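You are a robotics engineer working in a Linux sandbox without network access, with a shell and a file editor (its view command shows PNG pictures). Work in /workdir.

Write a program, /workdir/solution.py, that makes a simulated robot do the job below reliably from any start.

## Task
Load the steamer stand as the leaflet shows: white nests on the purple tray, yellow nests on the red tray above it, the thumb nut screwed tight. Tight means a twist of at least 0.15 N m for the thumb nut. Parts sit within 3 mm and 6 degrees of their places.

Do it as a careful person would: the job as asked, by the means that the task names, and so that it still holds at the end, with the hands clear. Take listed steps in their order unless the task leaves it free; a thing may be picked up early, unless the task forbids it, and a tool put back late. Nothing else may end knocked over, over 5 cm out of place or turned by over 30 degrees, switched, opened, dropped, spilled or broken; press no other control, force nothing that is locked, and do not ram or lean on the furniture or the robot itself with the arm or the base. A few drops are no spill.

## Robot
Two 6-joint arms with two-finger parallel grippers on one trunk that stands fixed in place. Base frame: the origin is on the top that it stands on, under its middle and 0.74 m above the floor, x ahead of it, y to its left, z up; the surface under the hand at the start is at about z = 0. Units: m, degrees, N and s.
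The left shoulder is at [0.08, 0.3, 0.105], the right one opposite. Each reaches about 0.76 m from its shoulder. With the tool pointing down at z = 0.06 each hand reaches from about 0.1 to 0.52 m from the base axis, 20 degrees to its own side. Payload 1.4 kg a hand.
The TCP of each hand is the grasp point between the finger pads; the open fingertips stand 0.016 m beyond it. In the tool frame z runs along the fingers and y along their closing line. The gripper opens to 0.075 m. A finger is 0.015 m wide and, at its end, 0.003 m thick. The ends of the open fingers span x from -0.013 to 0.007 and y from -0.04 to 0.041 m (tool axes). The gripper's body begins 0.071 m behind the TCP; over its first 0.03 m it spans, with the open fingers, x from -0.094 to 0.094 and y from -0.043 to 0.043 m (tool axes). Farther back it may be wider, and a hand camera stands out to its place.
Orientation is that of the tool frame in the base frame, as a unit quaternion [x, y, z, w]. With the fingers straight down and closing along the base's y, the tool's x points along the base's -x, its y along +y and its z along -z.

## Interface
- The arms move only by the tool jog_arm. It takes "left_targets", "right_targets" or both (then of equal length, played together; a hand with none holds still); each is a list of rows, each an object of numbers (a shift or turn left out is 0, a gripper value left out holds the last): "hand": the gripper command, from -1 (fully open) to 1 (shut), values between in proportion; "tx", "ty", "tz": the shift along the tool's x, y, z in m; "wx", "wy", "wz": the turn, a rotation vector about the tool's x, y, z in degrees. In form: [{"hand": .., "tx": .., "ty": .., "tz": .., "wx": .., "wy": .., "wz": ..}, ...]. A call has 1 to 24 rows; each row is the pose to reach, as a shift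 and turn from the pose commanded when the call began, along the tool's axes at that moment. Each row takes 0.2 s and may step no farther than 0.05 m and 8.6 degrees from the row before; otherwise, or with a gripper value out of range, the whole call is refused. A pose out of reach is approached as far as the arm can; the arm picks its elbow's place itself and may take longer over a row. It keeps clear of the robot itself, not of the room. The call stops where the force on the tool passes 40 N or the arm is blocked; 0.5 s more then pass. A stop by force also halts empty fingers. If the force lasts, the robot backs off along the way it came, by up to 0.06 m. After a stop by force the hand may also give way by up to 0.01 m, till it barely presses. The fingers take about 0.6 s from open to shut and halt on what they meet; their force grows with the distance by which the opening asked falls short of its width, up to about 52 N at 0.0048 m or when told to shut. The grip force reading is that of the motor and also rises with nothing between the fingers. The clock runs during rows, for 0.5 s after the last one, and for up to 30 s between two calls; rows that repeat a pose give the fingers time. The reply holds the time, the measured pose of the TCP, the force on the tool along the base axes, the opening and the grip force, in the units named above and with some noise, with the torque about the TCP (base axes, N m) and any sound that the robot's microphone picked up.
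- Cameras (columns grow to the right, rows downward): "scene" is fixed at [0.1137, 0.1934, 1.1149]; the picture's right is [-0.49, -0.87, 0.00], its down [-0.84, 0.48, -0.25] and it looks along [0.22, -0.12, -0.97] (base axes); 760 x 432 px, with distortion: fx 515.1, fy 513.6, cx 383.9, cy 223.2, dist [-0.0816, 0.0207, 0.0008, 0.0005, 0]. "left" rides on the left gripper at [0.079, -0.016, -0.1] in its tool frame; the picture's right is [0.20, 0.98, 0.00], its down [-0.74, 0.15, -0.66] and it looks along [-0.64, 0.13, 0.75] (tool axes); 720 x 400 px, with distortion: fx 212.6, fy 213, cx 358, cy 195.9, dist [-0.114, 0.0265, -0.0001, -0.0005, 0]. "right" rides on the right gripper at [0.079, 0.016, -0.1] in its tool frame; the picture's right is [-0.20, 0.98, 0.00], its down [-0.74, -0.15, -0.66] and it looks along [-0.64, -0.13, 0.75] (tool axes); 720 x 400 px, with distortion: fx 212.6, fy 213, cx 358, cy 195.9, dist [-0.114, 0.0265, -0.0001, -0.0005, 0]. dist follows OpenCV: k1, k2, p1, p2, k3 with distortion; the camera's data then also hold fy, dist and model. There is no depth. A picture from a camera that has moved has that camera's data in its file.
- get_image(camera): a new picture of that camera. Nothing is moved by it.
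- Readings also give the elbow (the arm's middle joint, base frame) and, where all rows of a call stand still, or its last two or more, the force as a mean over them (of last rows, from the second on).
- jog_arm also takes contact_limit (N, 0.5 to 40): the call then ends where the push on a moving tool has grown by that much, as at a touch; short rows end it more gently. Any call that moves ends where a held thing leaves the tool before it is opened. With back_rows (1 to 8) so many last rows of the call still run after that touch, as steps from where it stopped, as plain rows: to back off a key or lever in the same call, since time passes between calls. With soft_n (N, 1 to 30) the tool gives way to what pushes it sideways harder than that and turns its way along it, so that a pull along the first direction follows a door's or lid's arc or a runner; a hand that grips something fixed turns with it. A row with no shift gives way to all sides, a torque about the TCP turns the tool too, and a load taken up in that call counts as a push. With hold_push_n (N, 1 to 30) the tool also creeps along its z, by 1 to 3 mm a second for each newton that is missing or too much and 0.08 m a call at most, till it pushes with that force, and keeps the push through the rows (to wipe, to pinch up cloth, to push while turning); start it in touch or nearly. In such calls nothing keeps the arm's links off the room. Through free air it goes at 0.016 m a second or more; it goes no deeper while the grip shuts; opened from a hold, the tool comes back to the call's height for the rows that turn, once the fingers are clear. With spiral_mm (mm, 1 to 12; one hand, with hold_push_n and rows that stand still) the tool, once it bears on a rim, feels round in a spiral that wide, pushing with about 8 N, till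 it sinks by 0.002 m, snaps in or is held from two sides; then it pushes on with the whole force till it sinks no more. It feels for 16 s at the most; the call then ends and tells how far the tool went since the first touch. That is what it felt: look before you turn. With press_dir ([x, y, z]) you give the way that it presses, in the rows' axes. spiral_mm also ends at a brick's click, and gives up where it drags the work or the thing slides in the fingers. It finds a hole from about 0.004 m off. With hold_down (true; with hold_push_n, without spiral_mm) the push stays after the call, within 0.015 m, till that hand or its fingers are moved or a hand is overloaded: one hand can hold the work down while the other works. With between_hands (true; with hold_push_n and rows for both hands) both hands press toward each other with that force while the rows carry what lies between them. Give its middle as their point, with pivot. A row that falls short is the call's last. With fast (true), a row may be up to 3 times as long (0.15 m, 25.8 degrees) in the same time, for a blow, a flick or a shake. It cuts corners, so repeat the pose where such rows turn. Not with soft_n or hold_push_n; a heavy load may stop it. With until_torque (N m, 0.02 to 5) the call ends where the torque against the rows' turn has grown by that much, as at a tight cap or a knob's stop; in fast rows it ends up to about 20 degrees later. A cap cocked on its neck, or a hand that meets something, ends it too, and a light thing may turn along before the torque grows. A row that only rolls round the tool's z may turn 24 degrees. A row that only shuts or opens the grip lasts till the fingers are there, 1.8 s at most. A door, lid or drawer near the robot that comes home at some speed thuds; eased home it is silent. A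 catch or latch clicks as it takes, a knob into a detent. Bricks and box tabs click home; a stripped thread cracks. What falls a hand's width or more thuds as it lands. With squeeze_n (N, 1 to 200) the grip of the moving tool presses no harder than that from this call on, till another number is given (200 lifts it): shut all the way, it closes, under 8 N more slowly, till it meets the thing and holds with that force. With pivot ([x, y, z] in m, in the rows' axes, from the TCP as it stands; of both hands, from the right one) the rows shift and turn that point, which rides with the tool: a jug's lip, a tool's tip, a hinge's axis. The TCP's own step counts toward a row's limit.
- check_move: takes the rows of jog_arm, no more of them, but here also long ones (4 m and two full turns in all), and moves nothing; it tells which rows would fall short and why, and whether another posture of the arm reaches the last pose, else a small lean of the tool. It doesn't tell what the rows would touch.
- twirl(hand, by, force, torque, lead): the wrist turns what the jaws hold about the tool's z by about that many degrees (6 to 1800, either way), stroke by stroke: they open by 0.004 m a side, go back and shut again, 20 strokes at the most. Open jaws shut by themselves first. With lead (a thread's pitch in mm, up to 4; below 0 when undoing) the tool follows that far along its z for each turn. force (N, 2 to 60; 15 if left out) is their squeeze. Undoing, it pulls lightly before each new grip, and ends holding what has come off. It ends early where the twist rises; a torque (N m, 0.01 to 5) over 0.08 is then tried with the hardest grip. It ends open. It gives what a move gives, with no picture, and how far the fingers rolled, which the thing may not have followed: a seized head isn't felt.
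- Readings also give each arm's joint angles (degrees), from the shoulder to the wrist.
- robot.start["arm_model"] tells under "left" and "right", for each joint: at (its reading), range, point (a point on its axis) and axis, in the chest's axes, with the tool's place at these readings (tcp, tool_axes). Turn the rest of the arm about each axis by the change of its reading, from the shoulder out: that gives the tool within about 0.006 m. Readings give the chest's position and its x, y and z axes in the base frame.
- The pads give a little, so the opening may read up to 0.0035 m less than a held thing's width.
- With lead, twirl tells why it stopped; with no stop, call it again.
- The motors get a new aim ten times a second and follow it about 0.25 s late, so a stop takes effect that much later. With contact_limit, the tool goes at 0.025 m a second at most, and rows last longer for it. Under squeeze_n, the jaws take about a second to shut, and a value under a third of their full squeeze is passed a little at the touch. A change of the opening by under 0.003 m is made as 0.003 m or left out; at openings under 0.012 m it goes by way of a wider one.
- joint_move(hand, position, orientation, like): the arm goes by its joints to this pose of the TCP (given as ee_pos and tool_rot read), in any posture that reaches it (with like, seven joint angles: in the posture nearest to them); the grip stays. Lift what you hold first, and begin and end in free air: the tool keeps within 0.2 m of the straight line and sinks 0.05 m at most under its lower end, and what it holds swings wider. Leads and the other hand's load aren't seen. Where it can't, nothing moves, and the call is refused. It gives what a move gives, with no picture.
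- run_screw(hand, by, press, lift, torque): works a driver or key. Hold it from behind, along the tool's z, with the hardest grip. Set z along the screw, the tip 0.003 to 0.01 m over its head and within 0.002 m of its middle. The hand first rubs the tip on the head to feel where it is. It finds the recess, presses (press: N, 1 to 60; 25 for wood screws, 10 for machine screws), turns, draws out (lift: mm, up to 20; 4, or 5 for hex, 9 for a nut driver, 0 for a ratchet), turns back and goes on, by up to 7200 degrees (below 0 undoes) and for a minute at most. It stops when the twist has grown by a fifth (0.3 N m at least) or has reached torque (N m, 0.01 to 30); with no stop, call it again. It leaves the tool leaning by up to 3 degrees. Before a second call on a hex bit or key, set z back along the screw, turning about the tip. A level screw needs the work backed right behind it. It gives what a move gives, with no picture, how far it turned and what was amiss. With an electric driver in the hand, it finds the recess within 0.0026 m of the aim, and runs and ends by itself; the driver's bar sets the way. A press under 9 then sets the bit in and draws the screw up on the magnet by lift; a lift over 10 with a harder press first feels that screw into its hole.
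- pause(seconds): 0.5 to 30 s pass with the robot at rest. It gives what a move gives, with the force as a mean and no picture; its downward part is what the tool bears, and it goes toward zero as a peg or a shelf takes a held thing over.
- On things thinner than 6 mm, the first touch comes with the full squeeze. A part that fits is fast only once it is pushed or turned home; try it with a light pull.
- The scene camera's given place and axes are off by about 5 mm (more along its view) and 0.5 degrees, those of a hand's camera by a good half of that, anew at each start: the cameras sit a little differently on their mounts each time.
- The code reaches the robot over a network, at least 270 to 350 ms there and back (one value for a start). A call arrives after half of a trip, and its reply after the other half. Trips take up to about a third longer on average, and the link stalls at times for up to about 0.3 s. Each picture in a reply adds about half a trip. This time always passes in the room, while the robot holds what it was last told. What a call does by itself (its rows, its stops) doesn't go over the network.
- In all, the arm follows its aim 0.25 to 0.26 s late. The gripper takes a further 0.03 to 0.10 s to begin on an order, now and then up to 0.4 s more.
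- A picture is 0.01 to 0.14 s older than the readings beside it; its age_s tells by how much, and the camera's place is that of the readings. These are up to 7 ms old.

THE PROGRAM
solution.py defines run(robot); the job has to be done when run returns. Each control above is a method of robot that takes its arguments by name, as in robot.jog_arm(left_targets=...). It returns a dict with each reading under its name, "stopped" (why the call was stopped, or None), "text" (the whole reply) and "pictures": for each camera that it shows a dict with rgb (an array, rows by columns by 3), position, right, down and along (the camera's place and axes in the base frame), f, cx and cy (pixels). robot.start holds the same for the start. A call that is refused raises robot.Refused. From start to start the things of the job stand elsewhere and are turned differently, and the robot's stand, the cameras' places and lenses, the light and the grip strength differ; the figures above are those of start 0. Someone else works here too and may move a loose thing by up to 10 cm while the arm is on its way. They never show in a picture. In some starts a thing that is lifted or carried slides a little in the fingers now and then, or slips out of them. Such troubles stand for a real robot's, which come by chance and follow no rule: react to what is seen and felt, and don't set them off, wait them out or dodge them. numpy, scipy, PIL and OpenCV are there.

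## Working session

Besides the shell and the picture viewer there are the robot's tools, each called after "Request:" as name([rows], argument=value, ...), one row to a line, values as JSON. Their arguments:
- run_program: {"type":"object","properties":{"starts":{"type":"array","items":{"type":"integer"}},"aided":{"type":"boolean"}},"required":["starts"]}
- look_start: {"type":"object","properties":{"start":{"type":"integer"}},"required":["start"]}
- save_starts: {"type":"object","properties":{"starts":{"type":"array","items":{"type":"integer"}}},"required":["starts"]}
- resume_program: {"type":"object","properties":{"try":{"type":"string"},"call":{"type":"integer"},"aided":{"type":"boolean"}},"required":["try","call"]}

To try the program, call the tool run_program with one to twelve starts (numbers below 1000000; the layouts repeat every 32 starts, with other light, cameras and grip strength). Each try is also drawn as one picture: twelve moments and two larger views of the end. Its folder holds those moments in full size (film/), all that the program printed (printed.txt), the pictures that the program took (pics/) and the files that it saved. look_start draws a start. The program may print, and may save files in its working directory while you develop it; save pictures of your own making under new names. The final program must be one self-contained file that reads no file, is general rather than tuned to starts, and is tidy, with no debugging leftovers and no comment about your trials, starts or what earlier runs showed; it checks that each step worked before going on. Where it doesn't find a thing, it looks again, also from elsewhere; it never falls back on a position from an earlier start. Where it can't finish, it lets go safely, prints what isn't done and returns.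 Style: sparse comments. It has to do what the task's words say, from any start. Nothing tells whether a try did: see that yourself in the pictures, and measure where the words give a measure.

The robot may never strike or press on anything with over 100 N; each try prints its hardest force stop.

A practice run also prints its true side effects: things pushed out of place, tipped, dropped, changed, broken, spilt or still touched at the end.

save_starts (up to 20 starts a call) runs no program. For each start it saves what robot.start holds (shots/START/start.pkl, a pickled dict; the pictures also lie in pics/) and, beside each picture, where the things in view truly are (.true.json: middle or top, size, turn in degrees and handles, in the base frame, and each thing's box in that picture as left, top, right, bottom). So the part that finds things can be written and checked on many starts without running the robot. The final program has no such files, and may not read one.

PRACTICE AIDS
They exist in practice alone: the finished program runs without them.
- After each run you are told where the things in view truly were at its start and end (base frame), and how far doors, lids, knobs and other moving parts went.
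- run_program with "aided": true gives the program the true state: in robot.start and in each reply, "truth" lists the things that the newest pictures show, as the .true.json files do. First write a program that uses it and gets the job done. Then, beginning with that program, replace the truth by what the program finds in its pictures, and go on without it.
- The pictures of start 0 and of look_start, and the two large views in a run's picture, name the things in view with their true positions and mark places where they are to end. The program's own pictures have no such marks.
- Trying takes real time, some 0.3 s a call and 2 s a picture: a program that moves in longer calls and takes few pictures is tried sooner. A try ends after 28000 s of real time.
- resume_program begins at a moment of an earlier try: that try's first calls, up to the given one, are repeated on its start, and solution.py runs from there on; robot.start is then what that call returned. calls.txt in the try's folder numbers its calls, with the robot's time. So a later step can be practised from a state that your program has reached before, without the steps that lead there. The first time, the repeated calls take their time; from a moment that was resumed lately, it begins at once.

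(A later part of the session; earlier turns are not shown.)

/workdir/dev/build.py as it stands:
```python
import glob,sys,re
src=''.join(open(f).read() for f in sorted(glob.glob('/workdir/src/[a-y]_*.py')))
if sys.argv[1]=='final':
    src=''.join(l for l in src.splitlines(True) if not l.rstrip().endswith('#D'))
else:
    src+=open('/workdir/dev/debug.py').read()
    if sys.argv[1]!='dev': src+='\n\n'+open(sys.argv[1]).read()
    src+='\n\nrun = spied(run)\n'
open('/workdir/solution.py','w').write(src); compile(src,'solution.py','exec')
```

```bash
cd /workdir && ls && wc -l src/*.py && tail -80 runs/048_start500/notes.txt
```

```text
dev
pics
runs
shots
solution.py
src
src_020
src_021
src_026
src_027
src_030
src_031
src_035
src_037
src_038
src_040
start0
   163 src/a_geo.py
   296 src/b_arm.py
   365 src/c_see.py
    86 src/d_map.py
   225 src/e_room.py
   322 src/f_eyes.py
   208 src/g_plan.py
   376 src/h_hands.py
   112 src/i_nut.py
   200 src/j_job.py
  2353 total
1719.0 #714   ! jog_arm {'stops so far': '1, the hardest at 40 N'}
1723.3 #715   ! jog_arm {'stops so far': '1, the hardest at 40 N'}
1727.6 #716   ! jog_arm {'stops so far': '1, the hardest at 40 N'}
1727.6 #716 stroke width 32.8 turned -150 False [-0.01, -0.26, 0.06] [-0.8, -1.1, 0.7] TRUE [0.33, 0.294, 0.145] err [ 3.08 -8.61 -0.07] yaw -113/117 tilt 0
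1728.8 #717   ! jog_arm {'stops so far': '1, the hardest at 40 N'}
1733.0 #718   ! jog_arm {'stops so far': '1, the hardest at 40 N'}
1737.0 #719   ! jog_arm {'stops so far': '1, the hardest at 40 N'}
1737.0 #720 match left red 60 67 [ 0.21 -0.07 -0.15] [-0.18  0.02 -0.03] True
1737.0 #720 measured left red off 0.2 from 0.19 mark 31 TRUE [0.33, 0.294, 0.107] err [ 3.06 -8.53  0.24] yaw -151/117 tilt 0
1737.0 #720 gap 93 108 0.37 TRUE [0.329, 0.294, 0.145] err [ 4.08 -8.61 -0.39] yaw -113/117 tilt 0 TRUE [0.33, 0.294, 0.107] err [ 3.06 -8.53  0.24] yaw -151/117 tilt 0
1737.0 #720    settle [ 1.05 -0.99 -0.31 -0.01 -0.04 -0.07]
1739.3 #721   ! jog_arm {'stops so far': '1, the hardest at 40 N'}
1739.3 #721    settle [ 0.46  0.08 -0.34  0.3   0.   -0.04]
1741.4 #722   ! jog_arm {'stops so far': '1, the hardest at 40 N'}
1746.1 #723   ! jog_arm {'stops so far': '1, the hardest at 40 N'}
1750.3 #724   ! jog_arm {'stops so far': '1, the hardest at 40 N'}
1750.3 #724 stroke width 33.1 turned -150 False [0.01, -0.11, 0.05] [-1.5, 0.2, -0.2] TRUE [0.33, 0.294, 0.145] err [ 3.08 -8.61 -0.39] yaw 96/117 tilt 0
1751.6 #725   ! jog_arm {'stops so far': '1, the hardest at 40 N'}
1755.7 #726   ! jog_arm {'stops so far': '1, the hardest at 40 N'}
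1759.8 #727   ! jog_arm {'stops so far': '1, the hardest at 40 N'}
1759.8 #728 match left red 60 69 [-0.48  0.28 -0.02] [-0.29 -0.07 -0.21] True
1759.8 #728 measured left red off 0.6 from 0.18 mark 31 TRUE [0.33, 0.294, 0.107] err [ 3.08 -8.55  0.24] yaw -151/117 tilt 0
1759.8 #728 gap 93 105 -0.68 TRUE [0.329, 0.294, 0.145] err [ 4.09 -8.64 -0.76] yaw 96/117 tilt 0 TRUE [0.33, 0.294, 0.107] err [ 3.08 -8.55  0.24] yaw -151/117 tilt 0
1759.8 #728    settle [-0.01 -0.12 -0.03  0.05  0.06 -0.07]
1762.3 #729   ! jog_arm {'stops so far': '1, the hardest at 40 N'}
1767.8 #730   ! jog_arm {'stops so far': '1, the hardest at 40 N'}
1772.0 #731   ! jog_arm {'stops so far': '1, the hardest at 40 N'}
1772.0 #731 stroke width 32.5 turned -150 False [0.1, -0.26, -0.02] [-0.5, 0.4, 0.5] TRUE [0.33, 0.294, 0.144] err [ 3.09 -8.64  0.24] yaw -54/117 tilt 0
1773.3 #732   ! jog_arm {'stops so far': '1, the hardest at 40 N'}
1777.3 #733   ! jog_arm {'stops so far': '1, the hardest at 40 N'}
1781.4 #734   ! jog_arm {'stops so far': '1, the hardest at 40 N'}
1781.4 #735 match left red 60 68 [-0.23  0.33  0.08] [-0.03 -0.1  -0.09] True
1781.4 #735 measured left red off 0.4 from 0.18 mark 31 TRUE [0.33, 0.294, 0.107] err [ 3.07 -8.56  0.24] yaw -151/117 tilt 0
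1781.4 #735 gap 86 106 -0.84 TRUE [0.33, 0.294, 0.144] err [ 3.09 -8.65  0.24] yaw -54/117 tilt 0 TRUE [0.33, 0.294, 0.107] err [ 3.07 -8.56  0.24] yaw -151/117 tilt 0
1781.4 #735    settle [ 0.74 -0.67  0.07  0.03 -0.04 -0.04]
1783.9 #736   ! jog_arm {'stops so far': '1, the hardest at 40 N'}
1789.8 #737   ! jog_arm {'stopped': 'stopped in row 15 (left hand): the torque grew by the amount asked; the commanded pose is now the measured one', 'stops so far': '1, the hardest at 40 N', 'stopped in row 15 (left hand)': 'the torque grew by the amount asked; the commanded pose is now the measured one'}
1789.8 #737 stroke width 32.8 turned -75 True [0.15, -0.14, -0.03] [-0.5, -1.1, 0.8] TRUE [0.33, 0.294, 0.144] err [ 3.09 -8.65  0.24] yaw -128/117 tilt 0
1791.1 #738   ! jog_arm {'stops so far': '1, the hardest at 40 N'}
1792.1 #739   ! joint_move {'stops so far': '1, the hardest at 40 N'}
1794.4 #740   ! jog_arm {'stops so far': '1, the hardest at 40 N'}
1794.4 #741 match left red 62 66 [-0.02 -0.15 -0.21] [ 0.04 -0.01  0.04] True
1794.4 #741 measured left red off 0.2 from 0.18 mark 31 TRUE [0.33, 0.294, 0.107] err [ 3.09 -8.57  0.23] yaw -151/117 tilt 0
1794.4 #741 gap 85 108 -1.19 TRUE [0.33, 0.294, 0.144] err [ 3.11 -8.66  0.23] yaw -128/117 tilt 0 TRUE [0.33, 0.294, 0.107] err [ 3.09 -8.57  0.23] yaw -151/117 tilt 0
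1794.4 #741    settle [-0.24 -0.31  0.39 -0.09 -0.22 -0.01]
1797.1 #742   ! jog_arm {'stops so far': '1, the hardest at 40 N'}
1801.8 #743   ! jog_arm {'stopped': 'stopped in row 9 (left hand): the torque grew by the amount asked; the commanded pose is now the measured one', 'stops so far': '1, the hardest at 40 N', 'stopped in row 9 (left hand)': 'the torque grew by the amount asked; the commanded pose is now the measured one'}
1801.8 #743 stroke width 33.1 turned -9 True [0.23, -0.07, -0.03] [-0.3, -1.2, 0.7] TRUE [0.33, 0.294, 0.144] err [ 3.11 -8.66  0.23] yaw -138/117 tilt 0
1803.1 #744   ! jog_arm {'stops so far': '1, the hardest at 40 N'}
1804.2 #745   ! joint_move {'stops so far': '1, the hardest at 40 N'}
1806.2 #746   ! jog_arm {'stops so far': '1, the hardest at 40 N'}
1806.2 #746 CHECKPOINT 12 after call 746
1806.2 #746 viewpoints 127 127
1806.2 #746 travel left 21 gap 16.4 berth 1000
1809.4 #747   ! jog_arm {'stops so far': '1, the hardest at 40 N'}
1810.5 #748   ! jog_arm {'stops so far': '1, the hardest at 40 N'}
1810.5 #749 match left red 56 56 [-0.25 -0.27 -0.33] [ 0.01 -0.08  0.  ] True
1810.5 #749 measured left red off 0.4 from 0.21 mark 32 TRUE [0.33, 0.294, 0.107] err [ 3.43 -8.62 -0.05] yaw -151/117 tilt 0
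1810.5 #749 NEST 33 34 [1.2  0.75 0.08] lean 0.1 TRUE [0.28, 0.266, 0.097] err [ 1.93 -7.3  -0.35] yaw 105/117 tilt 0 TRUE [0.33, 0.294, 0.107] err [ 3.43 -8.62 -0.05] yaw -151/117 tilt 0
1810.5 #749 NEST 66 90 [-0.43 -1.24  0.36] lean 0.3 TRUE [0.302, 0.344, 0.097] err [ 4.74 -7.12 -0.33] yaw 104/117 tilt 0 TRUE [0.33, 0.294, 0.107] err [ 3.43 -8.62 -0.05] yaw -151/117 tilt 0
1810.5 #749 NEST 37 55 [ 1.28 -0.3   0.1 ] lean 0.2 TRUE [0.381, 0.322, 0.097] err [ 3.92 -9.93 -0.34] yaw -116/117 tilt 0 TRUE [0.33, 0.294, 0.107] err [ 3.43 -8.62 -0.05] yaw -151/117 tilt 0
1810.5 #749 NEST 74 90 [ 1.19 -0.24  0.24] lean 0.2 TRUE [0.359, 0.243, 0.097] err [ 1.11 -9.11 -0.36] yaw 67/117 tilt 0 TRUE [0.33, 0.294, 0.107] err [ 3.43 -8.62 -0.05] yaw -151/117 tilt 0
1810.5 #749 viewpoints 107 107
1810.5 #749 travel left 13 gap 36.8 berth 1000
1814.1 #750   ! jog_arm {'stops so far': '1, the hardest at 40 N'}
1815.2 #751   ! jog_arm {'stops so far': '1, the hardest at 40 N'}
1815.2 #752 match left red 49 50 [0.28 0.3  0.45] [0.1  0.23 0.02] True
1815.2 #752 measured left red off 0.4 from 0.17 mark 32 TRUE [0.33, 0.294, 0.107] err [ 3.21 -8.57  0.07] yaw -151/117 tilt 0
1815.2 #752 NEST 0 0 [-16. -16.   0.] lean 0.0 TRUE [0.28, 0.266, 0.097] err [ 1.73 -7.28 -0.21] yaw 105/117 tilt 0 TRUE [0.33, 0.294, 0.107] err [ 3.21 -8.57  0.07] yaw -151/117 tilt 0
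1815.2 #752 NEST 62 90 [0.45 0.4  0.35] lean 0.3 TRUE [0.381, 0.322, 0.097] err [ 3.69 -9.85 -0.24] yaw -116/117 tilt 0 TRUE [0.33, 0.294, 0.107] err [ 3.21 -8.57  0.07] yaw -151/117 tilt 0
1815.2 #752 viewpoints 106 106
1815.2 #752 travel left 32 gap 16.4 berth 1000
1820.1 #753   ! jog_arm {'stops so far': '1, the hardest at 40 N'}
1821.1 #754   ! jog_arm {'stops so far': '1, the hardest at 40 N'}
1821.1 #755 match left red 71 80 [ 0.5  -0.12 -0.39] [ 0.18 -0.35 -0.  ] True
1821.1 #755 measured left red off 0.5 from 0.25 mark 32 TRUE [0.33, 0.294, 0.107] err [ 3.3  -8.43 -0.05] yaw -151/117 tilt 0
1821.1 #755 NEST 76 90 [-0.09  1.13  0.24] lean 0.2 TRUE [0.28, 0.266, 0.097] err [ 1.8  -7.12 -0.32] yaw 105/117 tilt 0 TRUE [0.33, 0.294, 0.107] err [ 3.3  -8.43 -0.05] yaw -151/117 tilt 0
1821.1 #755 travel left 119 gap 38.5 berth 1000
1826.9 #756   ! jog_arm {'stops so far': '1, the hardest at 40 N'}
1826.9 #756 CHECKPOINT 12 after call 756
```

```bash
cd /workdir && grep -n "not seen in the hand" -B45 -A25 runs/048_start500/notes.txt | grep -v "stops so far" | cut -c1-220
```

```text
360- 570.6 #168 votes 22 5.2
361- 570.6 #168 viewpoints 148 63
362- 570.6 #168 travel left 90 gap 16.7 berth 13
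365- 577.2 #171 match left stand 75 85 [-2.26  0.7  -1.09] [ 0.23  0.12 -0.  ] True
366- 577.2 #171 measured left stand off 2.4 from 0.33 mark 5 TRUE [0.332, 0.293, 0.074] err [ 0.91 -6.22  0.01] yaw -63/-0 tilt 0
367- 577.2 #171 votes 30 6.1
368- 577.2 #171 SQUARE 25 [np.int64(25), np.int64(22), np.int64(30)] TRUE [0.332, 0.293, 0.074] err [ 0.91 -6.22  0.01] yaw -63/-0 tilt 0
369- 577.2 #171 stand TRUE [0.332, 0.293, 0.074] err [ 0.91 -6.22  0.01] yaw -63/-0 tilt 0 square 25
370- 577.2 #171 TIER stand -0.1 TRUE [0.332, 0.293, 0.074] err [ 0.91 -6.22  0.01] yaw -63/-0 tilt 0
371- 577.2 #171 plan purple [[4.3]] [[9.1]] 0 0
372- 577.2 #171 chosen purple left tilt 40 cost 4.3 [0.25 0.41 0.  ] -> [0.33 0.29 0.03]
373- 577.2 #171 travel left 77 gap 16.9 berth -27
375- 583.7 #173 travel left 12 gap 24.5 berth -27
377- 587.5 #175 match left purple 207 242 [ 0.24 -0.34  1.9 ] [ 0.11 -0.25  0.07] True
378- 587.5 #175 measured left purple off 0.4 from 0.18 mark 1 TRUE [0.245, 0.416, 0.025] err [ 4.32 -6.09  0.21] yaw 93/1 tilt 0
380- 590.0 #177 match left purple 194 252 [-0.24  0.52  0.78] [ 0.27 -0.14  0.12] True
381- 590.0 #177 measured left purple off 0.6 from 0.17 mark 1 TRUE [0.245, 0.416, 0.025] err [ 4.37 -6.14  0.26] yaw 93/1 tilt 0
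383- 592.5 #179 match left purple 183 258 [-0.32  0.12  0.43] [ 0.14 -0.03  0.26] True
384- 592.5 #179 measured left purple off 0.3 from 0.16 mark 1 TRUE [0.245, 0.416, 0.025] err [ 4.39 -6.16  0.28] yaw 93/1 tilt 0
385- 592.5 #179    settle [ 0.73  0.2   0.04 -0.   -0.04  0.11]
387- 596.1 #180 gripped purple width 26.4 26.6
390- 601.6 #183 hold purple [202] 266 [-1.32  7.15  0.41] [10.47  0.4   6.3 ]
391- 601.6 #183    held TRUE [0.218, 0.411, 0.042] err [ 4.32 -5.72  1.21] yaw 93/2 tilt 5 lean 4.9 pad [ 0.03 -0.06 42.89]
392- 601.6 #183 travel left 68 gap -13.6 berth -11
395- 611.0 #185 viewpoints 40 39
396- 611.0 #185 travel right 160 gap 43.2 berth 74
402- 627.5 #191 match right stand 82 85 [-2.13  3.86  3.04] [ 0.51 -0.43 -0.  ] True
403- 627.5 #191 measured right stand off 4.4 from 0.38 mark 5 TRUE [0.329, 0.294, 0.074] err [ 3.5  -7.87  0.05] yaw -61/0 tilt 0
404- 627.5 #192 hold purple [36] 271 [ 0.85 -0.78  1.26] [-3.63 -3.76 -0.93]
405: 627.5 #192 TROUBLE the purple tray is not seen in the hand ['    ~~~~~~~~~~~~~~^^^^^^^^^^^', '    self.check_hold(arm, self.look(arm))', '  File "solution.py", line 1762, in check_hold']
406- 627.5 #193 hold purple [217] 268 [ 6.33 -0.29 -2.88] [-0.81 -8.12  5.95]
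407- 627.5 #193    held TRUE [0.333, 0.292, 0.182] err [ 1.91 -6.83  0.5 ] yaw 33/-59 tilt 8 lean 7.9 pad [ 0.32 -0.1  46.08]
408- 627.5 #193 travel right 160 gap 42.7 berth 75
413- 645.3 #197 travel left 64 gap 20.3 berth 34
415- 650.6 #199 hold purple [219] 268 [ 0.03 -0.13 -0.04] [-0.04  0.03  0.15]
416- 650.6 #199    held TRUE [0.304, 0.052, 0.063] err [-3.9  -6.59  1.21] yaw 7/-85 tilt 0 lean 0.3 pad [ 0.26 -0.01 46.12]
419- 655.7 #201 lowered [-0.54  1.94  0.83] [0.2, 0.5, -0.3]
422- 659.2 #204 match left purple 224 250 [-1.34 -1.54  0.67] [-0.11  0.   -0.78] True
423- 659.2 #204 measured left purple off 0.9 from 0.19 mark 6 TRUE [0.304, 0.053, 0.025] err [-4.06 -7.11  0.22] yaw 7/-85 tilt 0
424- 659.2 #204 travel left 131 gap 16.5 berth 27
428- 669.7 #208 travel left 53 gap 41.1 berth 97
```

```bash
cd /workdir && cat src/h_hands.py
```

```text
# ---------------------------------------------------------------- picking and placing

SEARCH = .0013 * np.sqrt(np.arange(8))[:, None] * polar(2.4 * np.arange(8))
# How far a small part and a tray are expected to shift and turn in the fingers; LEVEL keeps the height.
PLAY = np.array([.0001, .003, .002, .2 * DEG, .2 * DEG, .001])
TRAY_PLAY = np.array([.003, .003, .003, 4 * DEG, 4 * DEG, .1])
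LEVEL = np.array([1, 1, .025, 1, 1, 1])
HUB_OPENING = .048


def middle_of_play(turn_to, yaw):
    """A tray has about 5 degrees of play either way on the square post. `turn_to` gives the yaw that it reaches."""
    for _ in range(3):
        before, yaw = yaw, np.mean([turn_to(yaw + way) for way in (7 * DEG, -7 * DEG)])
        if abs(yaw - before) < .8 * DEG:
            break
    return yaw


class Handler(Planner):
    """Picking up, carrying and setting down."""

    def lose(self, part):
        """Forget where a part is: it may have fallen anywhere."""
        self.parts.remove(part)
        self.stack[:] = [other for other in self.stack if other is not part]
        self.fallen.add(part.kind)

    def confirm(self, arm, part, within):
        """Measure the part with the hand's camera; it must be within so much of where it was.

        It may be hidden from this view if one of the last few showed it.
        """
        view = self.look(arm)
        off = self.measure(view, part)
        if off is None and self.looks > part.last_seen + 3:
            raise Unseen(f'the {NAMES[part.kind]} is not to be seen')
        if off is not None and off > within:
            raise Moved(f'the {NAMES[part.kind]} has moved')
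        return view

    def posture(self, arm, goal):
        q, reached = arm.solve(goal, margin=DEG)
        if not reached:
            raise OutOfReach(f'the {arm.name} arm cannot reach there')
        return q

    def approach(self, arm, part, offset, width=None):
        """Bring the tool to `offset` from the part, with a look at it before the last stretch."""
        self.park(self.other(arm))
        self.travel(arm, self.posture(arm, part.pose @ offset), width, short=.07)
        view = self.look(arm)
        if self.in_sight(view, part, .35) and (self.measure(view, part) or 0) > .02:
            raise Moved(f'the {NAMES[part.kind]} has moved')
        self.travel(arm, self.posture(arm, part.pose @ offset), width)
        return self.confirm(arm, part, .02)

    def hold_fit(self, arm, view, spread, swivels=(0,), slides=(0,)):
        """The best fit of the held part from guesses that have swivelled (degrees) and slid down."""
        part, tool = arm.load, view.pose @ inverse(arm.lens())
        guesses = [raised(tool @ motion(PAD, [0, swivel * DEG, 0]) @ motion(-PAD) @ part.held, -slide)
                   for swivel in swivels for slide in slides]
        fits = [view.fit(part.kind, guess, spread, (5, 3, 2, 2), self.covers(part)) for guess in guesses]
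        return max(fits, key=lambda fit: fit.found - 3 * min(fits.index(fit), 2))

    def accept_hold(self, arm, fit):
        part = arm.load
        change = twist(inverse(arm.hold) @ fit.pose)  #D
        note('hold', part.kind, [fit.found], fit.sought, change[:3] * 1000, change[3:] / DEG)  #D
        if fit.good(.57 if part.kind == 'nut' else .5, 20):
            arm.hold = fit.pose
            self.update()
            note('   held', against_truth(self, part), 'lean %.1f' % (lean_of(part.pose) / DEG), 'pad', apply(inverse(part.held), PAD) * 1000)  #D
        return arm.hold is fit.pose

    def find_hold(self, arm, view):
        """Measure how the part lies in the hand, where it may slide down or swivel. Gives whether it is there."""
        part = arm.load
        spread = TRAY_PLAY if part.is_tray else PLAY
        fit = self.hold_fit(arm, view, spread, slides=(0, .004, .008))
        if part.radius == NEST_R and (inverse(arm.hold) @ fit.pose)[2, 3] > .001:
            # Seen from above, a nest's height is doubtful, and it cannot have slid upward.
            fit = self.hold_fit(arm, view, PLAY * LEVEL)
        if not fit.good(.65):
            swivels = [angle for angle in range(-40, 41, 8 if part.is_tray else 4) if abs(angle) > 4]
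            swivelled = self.hold_fit(arm, view, spread, swivels, (0, .006))
            if swivelled.good(.62) and swivelled.found > fit.found + .25 * swivelled.sought:
                fit = swivelled
        if self.accept_hold(arm, fit):
            return True
        return fit.sought < 30 if part.is_tray else abs(arm.width - 2 * part.radius) < .0035

    def check_hold(self, arm, view):
        if not self.find_hold(arm, view):
            raise Trouble(f'the {NAMES[arm.load.kind]} is not seen in the hand')

    def grasp(self, arm, part, grip):
        """From above the part, go down and shut the fingers on it."""
        _, width, squeeze, _ = GRIPS[part.kind]
        arm.glide(raised(part.pose @ grip, .018))
        self.confirm(arm, part, .006)
        arm.glide(part.pose @ grip)
        # Seen edge-on, a part does not show how far away it is.
        if arm.eye(arm.q)[2, 3] > part.place[2] + .027:
            self.confirm(arm, part, .004)
        arm.settle(part.pose @ grip, PAD, (.0015, .0012, 2 * DEG), tries=4)
        for _ in range(3):
            arm.grip(0, squeeze)
            if arm.width < width + .002:
                break
        note('gripped', part.kind, 'width %.1f' % (arm.width * 1000), arm.reply[arm.name + '_grip_force'])  #D
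        if abs(arm.width - width) > .005:
            raise Trouble(f'the fingers missed the {NAMES[part.kind]}')

    def pick(self, arm, part, grip):
        try:
            self.approach(arm, part, raised(grip, HOVER), GRIPS[part.kind][3])
        except Unseen:
            self.dismiss(part)
            raise
        self.grasp(arm, part, grip)
        if not part.is_tray and part.lean % 180 == 0:
            part.pose = part.pose @ upright(np.zeros(3), heading_of(arm.tool()) - yaw_of(part.pose))
        if part.lean:
            part.pose, part.lean = part.pose @ lying(part.kind, part.lean), 0
        held = inverse(arm.tool()) @ part.pose
        held[1, 3] -= apply(held, GRIPS[part.kind][0] * UP)[1]
        arm.load, arm.hold = part, inverse(arm.lens()) @ held
        part.mark, part.stray, part.last_seen = None, False, -np.inf
        if not part.is_tray:
            # The fingers have shifted the part a little, and only now is its height known.
            self.accept_hold(arm, self.hold_fit(arm, self.look(arm), PLAY * [4, 1, 1, .5, .5, 1] * LEVEL))
        away = (part.place - self.top().place) * [1, 1, 0]
        under = DISC_R + part.radius + .003 - norm(away)
        if under > 0 and part.place[2] < DISC_Z / 2:
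            # Lifted from under the stand's disc, it would tip the stand.
            arm.glide(motion(under * unit(away) + .003 * UP) @ arm.tool(), .03, free=False)
        arm.glide(raised(arm.tool(), HOVER - .005))
        self.check_hold(arm, self.look(arm))

    def best_turn(self, arm, seat):
        """The turn on its seat at which the held part is best set down."""
        part = arm.load
        turns = upright(np.zeros(3), TURNS[::9] if part.is_tray and seat.base else np.arange(0, 360, 5) * DEG)
        costs = self.place_costs(arm, part.kind, seat, turns @ inverse(part.held))
        if not np.isfinite(costs.min()):
            raise Trouble(f'the {NAMES[part.kind]} cannot be set down from this grip')
        return turns[costs.argmin()]

    def let_go(self, arm, rise):
        part = arm.load
        self.update()
        arm.grip(GRIPS[part.kind][1] + .009)
        arm.load, part.held = None, None
        arm.glide(raised(arm.tool(), rise))

    def lower(self, arm, seat):
        """Lower the held part with the shoulder alone, until it rests. Gives how far over its seat that is."""
        part = arm.load
        for _ in range(3):
            arm.glide_shoulder(arm.lowered(arm.q, part.held[:3, 3], seat.height - .0015)[1])
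            self.update()
            if part.place[2] < seat.height + .0012:
                break
        note('lowered', (part.place - seat.pose[:3, 3]) * 1000, arm.reply[arm.name + '_ft_force'])  #D
        return part.place[2] - seat.height

    def start_on_stud(self, arm, goal):
        """Line the held part up with the stud and lower it. Gives whether it went over the tip."""
        part = arm.load
        arm.settle(goal, part.held[:3, 3], (.0005, .001, 2 * DEG), hovering=True)
        arm.glide_shoulder(arm.lowered(arm.q, part.held[:3, 3], STUD_Z - .009)[1])
        self.check_hold(arm, self.look(arm))
        note('on stud', (part.place - (goal @ part.held)[:3, 3]) * 1000, arm.reply[arm.name + '_ft_force'])  #D
        return part.place[2] < STUD_Z - .0035 and lean_of(part.pose) < 9 * DEG

    def set_down(self, arm, seat):
        """Put the held part on the table."""
        part = arm.load
        spot_pose = seat.pose @ self.best_turn(arm, seat)
        self.park(self.other(arm))
        self.travel(arm, self.posture(arm, raised(spot_pose @ inverse(part.held), HOVER)))
        self.find_hold(arm, self.look(arm))
        arm.glide(raised(spot_pose @ inverse(part.held), .008))
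        rests_high = self.lower(arm, seat) > .004
        self.let_go(arm, HOVER)
        if lean_of(spot_pose) > DEG:
            self.fallen.add(part.kind)
            part.pose, part.stray = upright(apply(part.pose, .01 * UP) * [1, 1, 0]), True
        else:
            part.pose, part.stray = upright(part.place * [1, 1, rests_high], yaw_of(part.pose)), rests_high
            self.confirm(arm, part, .02)

    def examine(self, part):
        """Look at a fallen nest or nut from several sides, to see whether it has tipped over."""
        arm, views = min(self.arms.values(), key=lambda arm: norm(part.place - arm.base)), []
        self.park(self.other(arm))
        for steepness in (-1, 8, -1):
            sides = [bearing_of(view.pose[:3, 3] - part.place) for view in views]
            views += filter(None, [self.look_from_new_side(arm, part.place + .01 * UP, sides, steepness)])
        if views:
            DEV.setdefault('exams', []).append((part.kind, part.place, [(v.q, v.pose, v.rgb.astype(np.uint8), v.clear, v.focal, v.middle, v.bend) for v in views], true_of(part.kind, part.place), self.covers(part)))  #D
            share, lean, pose = attitude(views, part.kind, part.place * [1, 1, 0], self.covers(part))
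            if share > .6:
                part.pose, part.lean, part.stray, part.mark = pose, lean, False, None
            note('EXAMINE', part.kind, '%.2f' % share, lean, against_truth(self, part))  #D

    def seat_nest(self, arm, seat):
        nest, tray = arm.load, seat.base
        turn = self.best_turn(arm, seat)

        def goal(aside):
            return motion(aside) @ seat.pose @ turn @ inverse(nest.held)

        tray.mark = None
        self.check_hold(arm, self.approach(arm, tray, inverse(tray.pose) @ goal((seat.lift - .005) * UP)))
        for aside in 1.2 * SEARCH[[0, 0, 1, 2, 3, 4]]:
            arm.hover(goal(aside), .011)
            self.check_hold(arm, self.confirm(arm, tray, .006))
            arm.settle(goal(aside), nest.held[:3, 3], (.0005, .001, 2 * DEG), hovering=True)
            if self.lower(arm, seat) < .002 and norm((nest.place - seat.pose[:3, 3])[:2]) < .0018 + norm(aside):
                break
        else:
            raise Trouble(f'the {NAMES[nest.kind]} does not go into its ring')
        self.let_go(arm, .035)
        nest.seat = seat
        self.stack.append(nest)
        if not self.settled(self.confirm(arm, tray, .01), nest):
            self.inspect(arm, [nest], 0)

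    def settled(self, view, nest):
        """Whether the view tells if a nest is in its ring. If it is out, it counts as loose again."""
        spread = np.array([.004, .004, .0003, .5 * DEG, .5 * DEG, .001])
        fit = view.fit(nest.kind, nest.pose, spread, (6, 4, 2, 2), self.covers(nest))
        if not fit.good(.58):
            fit = view.fit(nest.kind, view.snap(nest.kind, nest.pose, .016), spread, (4, 3, 2, 2), self.covers(nest))
        seen = view.pose @ fit.pose
        off = norm((seen - nest.pose)[:2, 3])
        note('NEST', fit.found, fit.sought, (seen - nest.pose)[:3, 3] * 1000, 'lean %.1f' % (lean_of(seen) / DEG), against_truth(self, nest), against_truth(self, self.top()))  #D
        if not (fit.good(.58, 38) and off < .0027 or fit.good(.7, 50) and off > .0035):
            return False
        if off > .003:
            print(f'a {NAMES[nest.kind]} is out of its ring')
            self.stack.remove(nest)
            nest.pose, nest.seat, nest.stray = seen, None, True
        return True

    def inspect(self, arm, nests, least=2):
        """Look down on the top tray, at least so many times, until each of these nests has been made out."""
        tray, sides = self.top(), []
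        self.park(self.other(arm))
        for turn in range(10):
            if len(sides) >= least and not nests:
                return
            target = nests[turn % len(nests)] if nests and (sides or not least) else tray
            view = self.look_from_new_side(arm, target.place + SHAPES[target.kind][-1][1] * UP, sides, 8)
            if view and self.measure(view, tray) is not None:
                sides.append(bearing_of(view.pose[:3, 3] - tray.place))
                nests = [nest for nest in nests if not self.settled(view, nest)]
        if not sides:
            raise Unseen(f'the {NAMES[tray.kind]} is not to be seen')
        for nest in nests:
            print(f'a {NAMES[nest.kind]} does not show in its ring')
            self.lose(nest)

    def look_from_new_side(self, arm, target, sides, steepness, near=.15, far=.24):
        """A close view from a bearing that differs from `sides`, the steeper the higher `steepness` is."""
        q = self.viewpoints(arm, target, near, far, needed=True)
        if len(q):
            rays = unit(arm.eye(q)[:, :3, 3] - target)
            new = np.abs(wrap(bearing_of(rays)[:, None] - np.array(sides), np.pi / 2)).min(1, initial=25 * DEG)
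            merit = new / (25 * DEG) - .3 * np.abs(q - arm.q).max(1) + steepness * rays[:, 2]
            return self.look_from(arm, q[merit.argmax()])

    def study_stand(self, arm):
        """Measure the stand from several sides: the turn of its square post, or the nests on its top tray."""
        stand, sides, votes = self.top(), [], []
        stand.mark = None
        if stand.is_tray:
            return self.inspect(arm, [part for part in self.stack if part.seat.base is stand and part.kind != 'nut'])
        self.park(self.other(arm))
        for _ in range(6):
            view = self.look_from_new_side(arm, stand.place + .05 * UP, sides, -1, .21, .3)
            off = view and self.measure(view, stand)
            if off is None:
                continue
            if off > .008:
                sides, votes = [], []
            sides.append(bearing_of(view.pose[:3, 3] - stand.place))
            votes.append(post_votes(view, stand.place))
            note('votes', votes[-1].argmax(), '%.1f' % np.ptp(votes[-1]))  #D
            if len(votes) == 3:
                stand.square = POST_YAWS[sum(votes).argmax()] - yaw_of(stand.pose)
                note('SQUARE', sum(votes).argmax(), [v.argmax() for v in votes], against_truth(self, stand))  #D
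                note('stand', against_truth(self, stand), 'square %.0f' % (stand.square / DEG))  #D
                return
        raise Unseen('the stand is not to be seen')

    def seat_tray(self, arm, seat):
        tray = arm.load
        turn = self.best_turn(arm, seat)

        def goal(height, yaw=0., aside=np.zeros(3)):
            seated = seat.pose @ turn @ upright(np.zeros(3), yaw) @ inverse(tray.held)
            return motion(aside) @ raised(seated, height - seat.height)

        def sinks_to(height, yaw=0.):
            arm.glide(goal(height, yaw), .03, free=False)
            self.check_hold(arm, self.look(arm))
            note('down', '%.3f' % height, '%.0f' % (yaw / DEG), twist(inverse(goal(height) @ tray.held) @ tray.pose) * np.repeat([1000, 1 / DEG], 3), arm.reply[arm.name + '_ft_force'], against_truth(self, seat.base))  #D
            return tray.place[2] < height + .004

        def turned():
            return wrap(yaw_of(tray.pose) - yaw_of(seat.pose @ turn))

        def turn_to(yaw):
            sinks_to(POST_Z - .018, yaw)
            return turned()

        self.travel(arm, self.posture(arm, goal(STUD_Z + .012)))
        mark = seat.base.mark
        if (self.watch(self.other(arm), seat.base) or 0) > .015:
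            raise Moved('the stand has moved')
        seat.base.mark = mark
        for aside in 1.5 * SEARCH[:5]:
            self.check_hold(arm, self.look(arm))
            arm.hover(goal(STUD_Z - .001, 0, aside), .009)
            if self.start_on_stud(arm, goal(STUD_Z - .001, 0, aside)):
                break
        else:
            raise Trouble(f'the {NAMES[tray.kind]} does not go over the stud')
        for yaw in np.array([0, 4, -4, 9, -9, 15, -15, 22, -22]) * DEG:
            if sinks_to(POST_Z - .012, yaw) or tray.place[2] < POST_Z - .004:
                break
            if norm((tray.place - seat.pose[:3, 3])[:2]) > .0015:
                arm.glide(goal(POST_Z + .009, yaw))
                self.check_hold(arm, self.look(arm))
                arm.settle(goal(POST_Z + .009, yaw), tray.held[:3, 3], (.0007, .003, 2 * DEG), tries=4)
        else:
            raise Trouble(f'the {NAMES[tray.kind]} does not go onto the post')
        yaw = middle_of_play(turn_to, turned())
        for height in np.linspace(POST_Z - .018, seat.height, 3)[1:]:
            if not any(sinks_to(height - .001, yaw + wiggle * DEG) for wiggle in (0, 3, -3, 0)):
                raise Trouble(f'the {NAMES[tray.kind]} sticks on the post')
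        self.let_go(arm, STUD_Z - seat.height - .02)
        seat.offset, tray.seat, seat.base.mark = seat.offset @ turn @ upright(np.zeros(3), yaw), seat, None
        self.stack.append(tray)
        tray.pose, tray.centred = seat.pose, yaw_of(seat.pose)
        self.confirm(arm, tray, .02)

    def square_up(self, tray):
        """Turn a loaded tray back to the middle of its play on the post, if a hand can get at its hub."""
        grips = grip_pose(tray.kind, TURNS, TILTS[:, None])
        swept = tray.pose @ upright(np.zeros(3), np.array([-10, 10])[:, None, None] * DEG) @ grips
        costs = {arm: self.rate(arm, swept, HOVER, HUB_OPENING, [tray] + self.under(tray.pose)).max(0)
                 for arm in self.arms.values()}
        arm = min(costs, key=lambda arm: costs[arm].min())
        note('SQUARE', tray.kind, arm.name, costs[arm].min(), TILTS[costs[arm].min(1).argmin()] / DEG, against_truth(self, tray), tray.centred / DEG)  #D
        if not np.isfinite(costs[arm].min()):
            return
        grip = grips.reshape(-1, 4, 4)[costs[arm].argmin()]
        self.approach(arm, tray, raised(grip, HOVER), HUB_OPENING)
        self.grasp(arm, tray, grip)
        start, axis = arm.tool(), tray.place

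        def turn_to(yaw):
            arm.glide(upright(axis, yaw) @ motion(-axis) @ start, .03, free=False)
            note('   turn', yaw / DEG, wrap(heading_of(arm.tool()) - heading_of(start)) / DEG, arm.reply[arm.name + '_moment'], arm.reply[arm.name + '_ft_force'])  #D
            return wrap(heading_of(arm.tool()) - heading_of(start))

        tray.pose, tray.mark = upright(axis, tray.centred), None
        turn_to(middle_of_play(turn_to, 0.))
        arm.grip(HUB_OPENING)
        arm.glide(raised(arm.tool(), HOVER))
```

```bash
cd /workdir && python dev/build.py final && cp solution.py dev/solution_049.py && rm -rf src_049 && cp -r src src_049 && grep -n "#D\|note(\|DEV\|checkpoint\|traceback\|truth\|open(" solution.py; awk 'length > 120' solution.py | wc -l; wc -l solution.py; python -m pyflakes solution.py 2>&1 | head; python -c "import ast;ast.parse(open('solution.py').read())"; diff dev/solution_043.py solution.py
```

```text
0
2317 solution.py
python3.13: No module named pyflakes
1045a1046,1052
>     def berth(self, arm, q, width):
>         """Least gap at each posture to where the tall post may be, as long as the stand is bare and easily shifted."""
>         stands = [part for part in self.parts if part.kind == 'stand']
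>         if not stands or any(part.seat for part in self.parts):
>             return np.ones(len(q))
>         return gap_to(*arm.spheres(q, width), (*stands[0].place[:2], .11, 0, STUD_Z)).min(-1)
> 
1057c1064,1066
<             if part is not None:
---
>             if part is None:
>                 strain += ((.025 - self.berth(arm, Q, width)).clip(0, .035) / .009) ** 2
>             else:
1272c1281,1282
<         apart = all(norm((part.place - other.place)[:2]) > other.radius + part.radius - .012 for other in others)
---
>         apart = all(norm((part.place - other.place)[:2]) > other.radius + part.radius
>                     - (.06 if part.kind in LARGE and other.kind in LARGE else .012) for other in others)
1380,1381c1390,1391
<     def viewpoints(self, arm, target, near=.17, far=.27, count=400):
<         """Clear postures from which the hand camera has the target in free sight."""
---
>     def viewpoints(self, arm, target, near=.17, far=.27, needed=False):
>         """Clear postures from which the hand camera has the target in free sight; near the post only if `needed`."""
1384c1394
<             [-1, -.1, -.6, .15, -.3, near], [1, .8, .6, .5, .3, far], (count, 6)).T
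---
>             [-1, -.1, -.6, .15, -.3, near], [1, .8, .6, .5, .3, far], (400, 6)).T
1393a1404,1405
>         if not len(q):
>             return q
1395c1407,1409
<         return q[~hidden(np.tile(target + .01 * UP, (len(q), 1)), arm.eye(q)[:, :3, 3], blockers)] if len(q) else q
---
>         sighted = ~hidden(np.tile(target + .01 * UP, (len(q), 1)), arm.eye(q)[:, :3, 3], blockers)
>         safe = sighted & (self.room.berth(arm, q, WIDE_OPEN) > .012)
>         return q[sighted if needed and not safe.any() else safe]
1767a1782,1786
>         away = (part.place - self.top().place) * [1, 1, 0]
>         under = DISC_R + part.radius + .003 - norm(away)
>         if under > 0 and part.place[2] < DISC_Z / 2:
>             # Lifted from under the stand's disc, it would tip the stand.
>             arm.glide(motion(under * unit(away) + .003 * UP) @ arm.tool(), .03, free=False)
1891c1910
<     def look_from_new_side(self, arm, target, sides, steepness):
---
>     def look_from_new_side(self, arm, target, sides, steepness, near=.15, far=.24):
1893c1912
<         q = self.viewpoints(arm, target, .15, .24)
---
>         q = self.viewpoints(arm, target, near, far, needed=True)
1908c1927
<             view = self.look_from_new_side(arm, stand.place + .05 * UP, sides, -1)
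---
>             view = self.look_from_new_side(arm, stand.place + .05 * UP, sides, -1, .21, .3)
```

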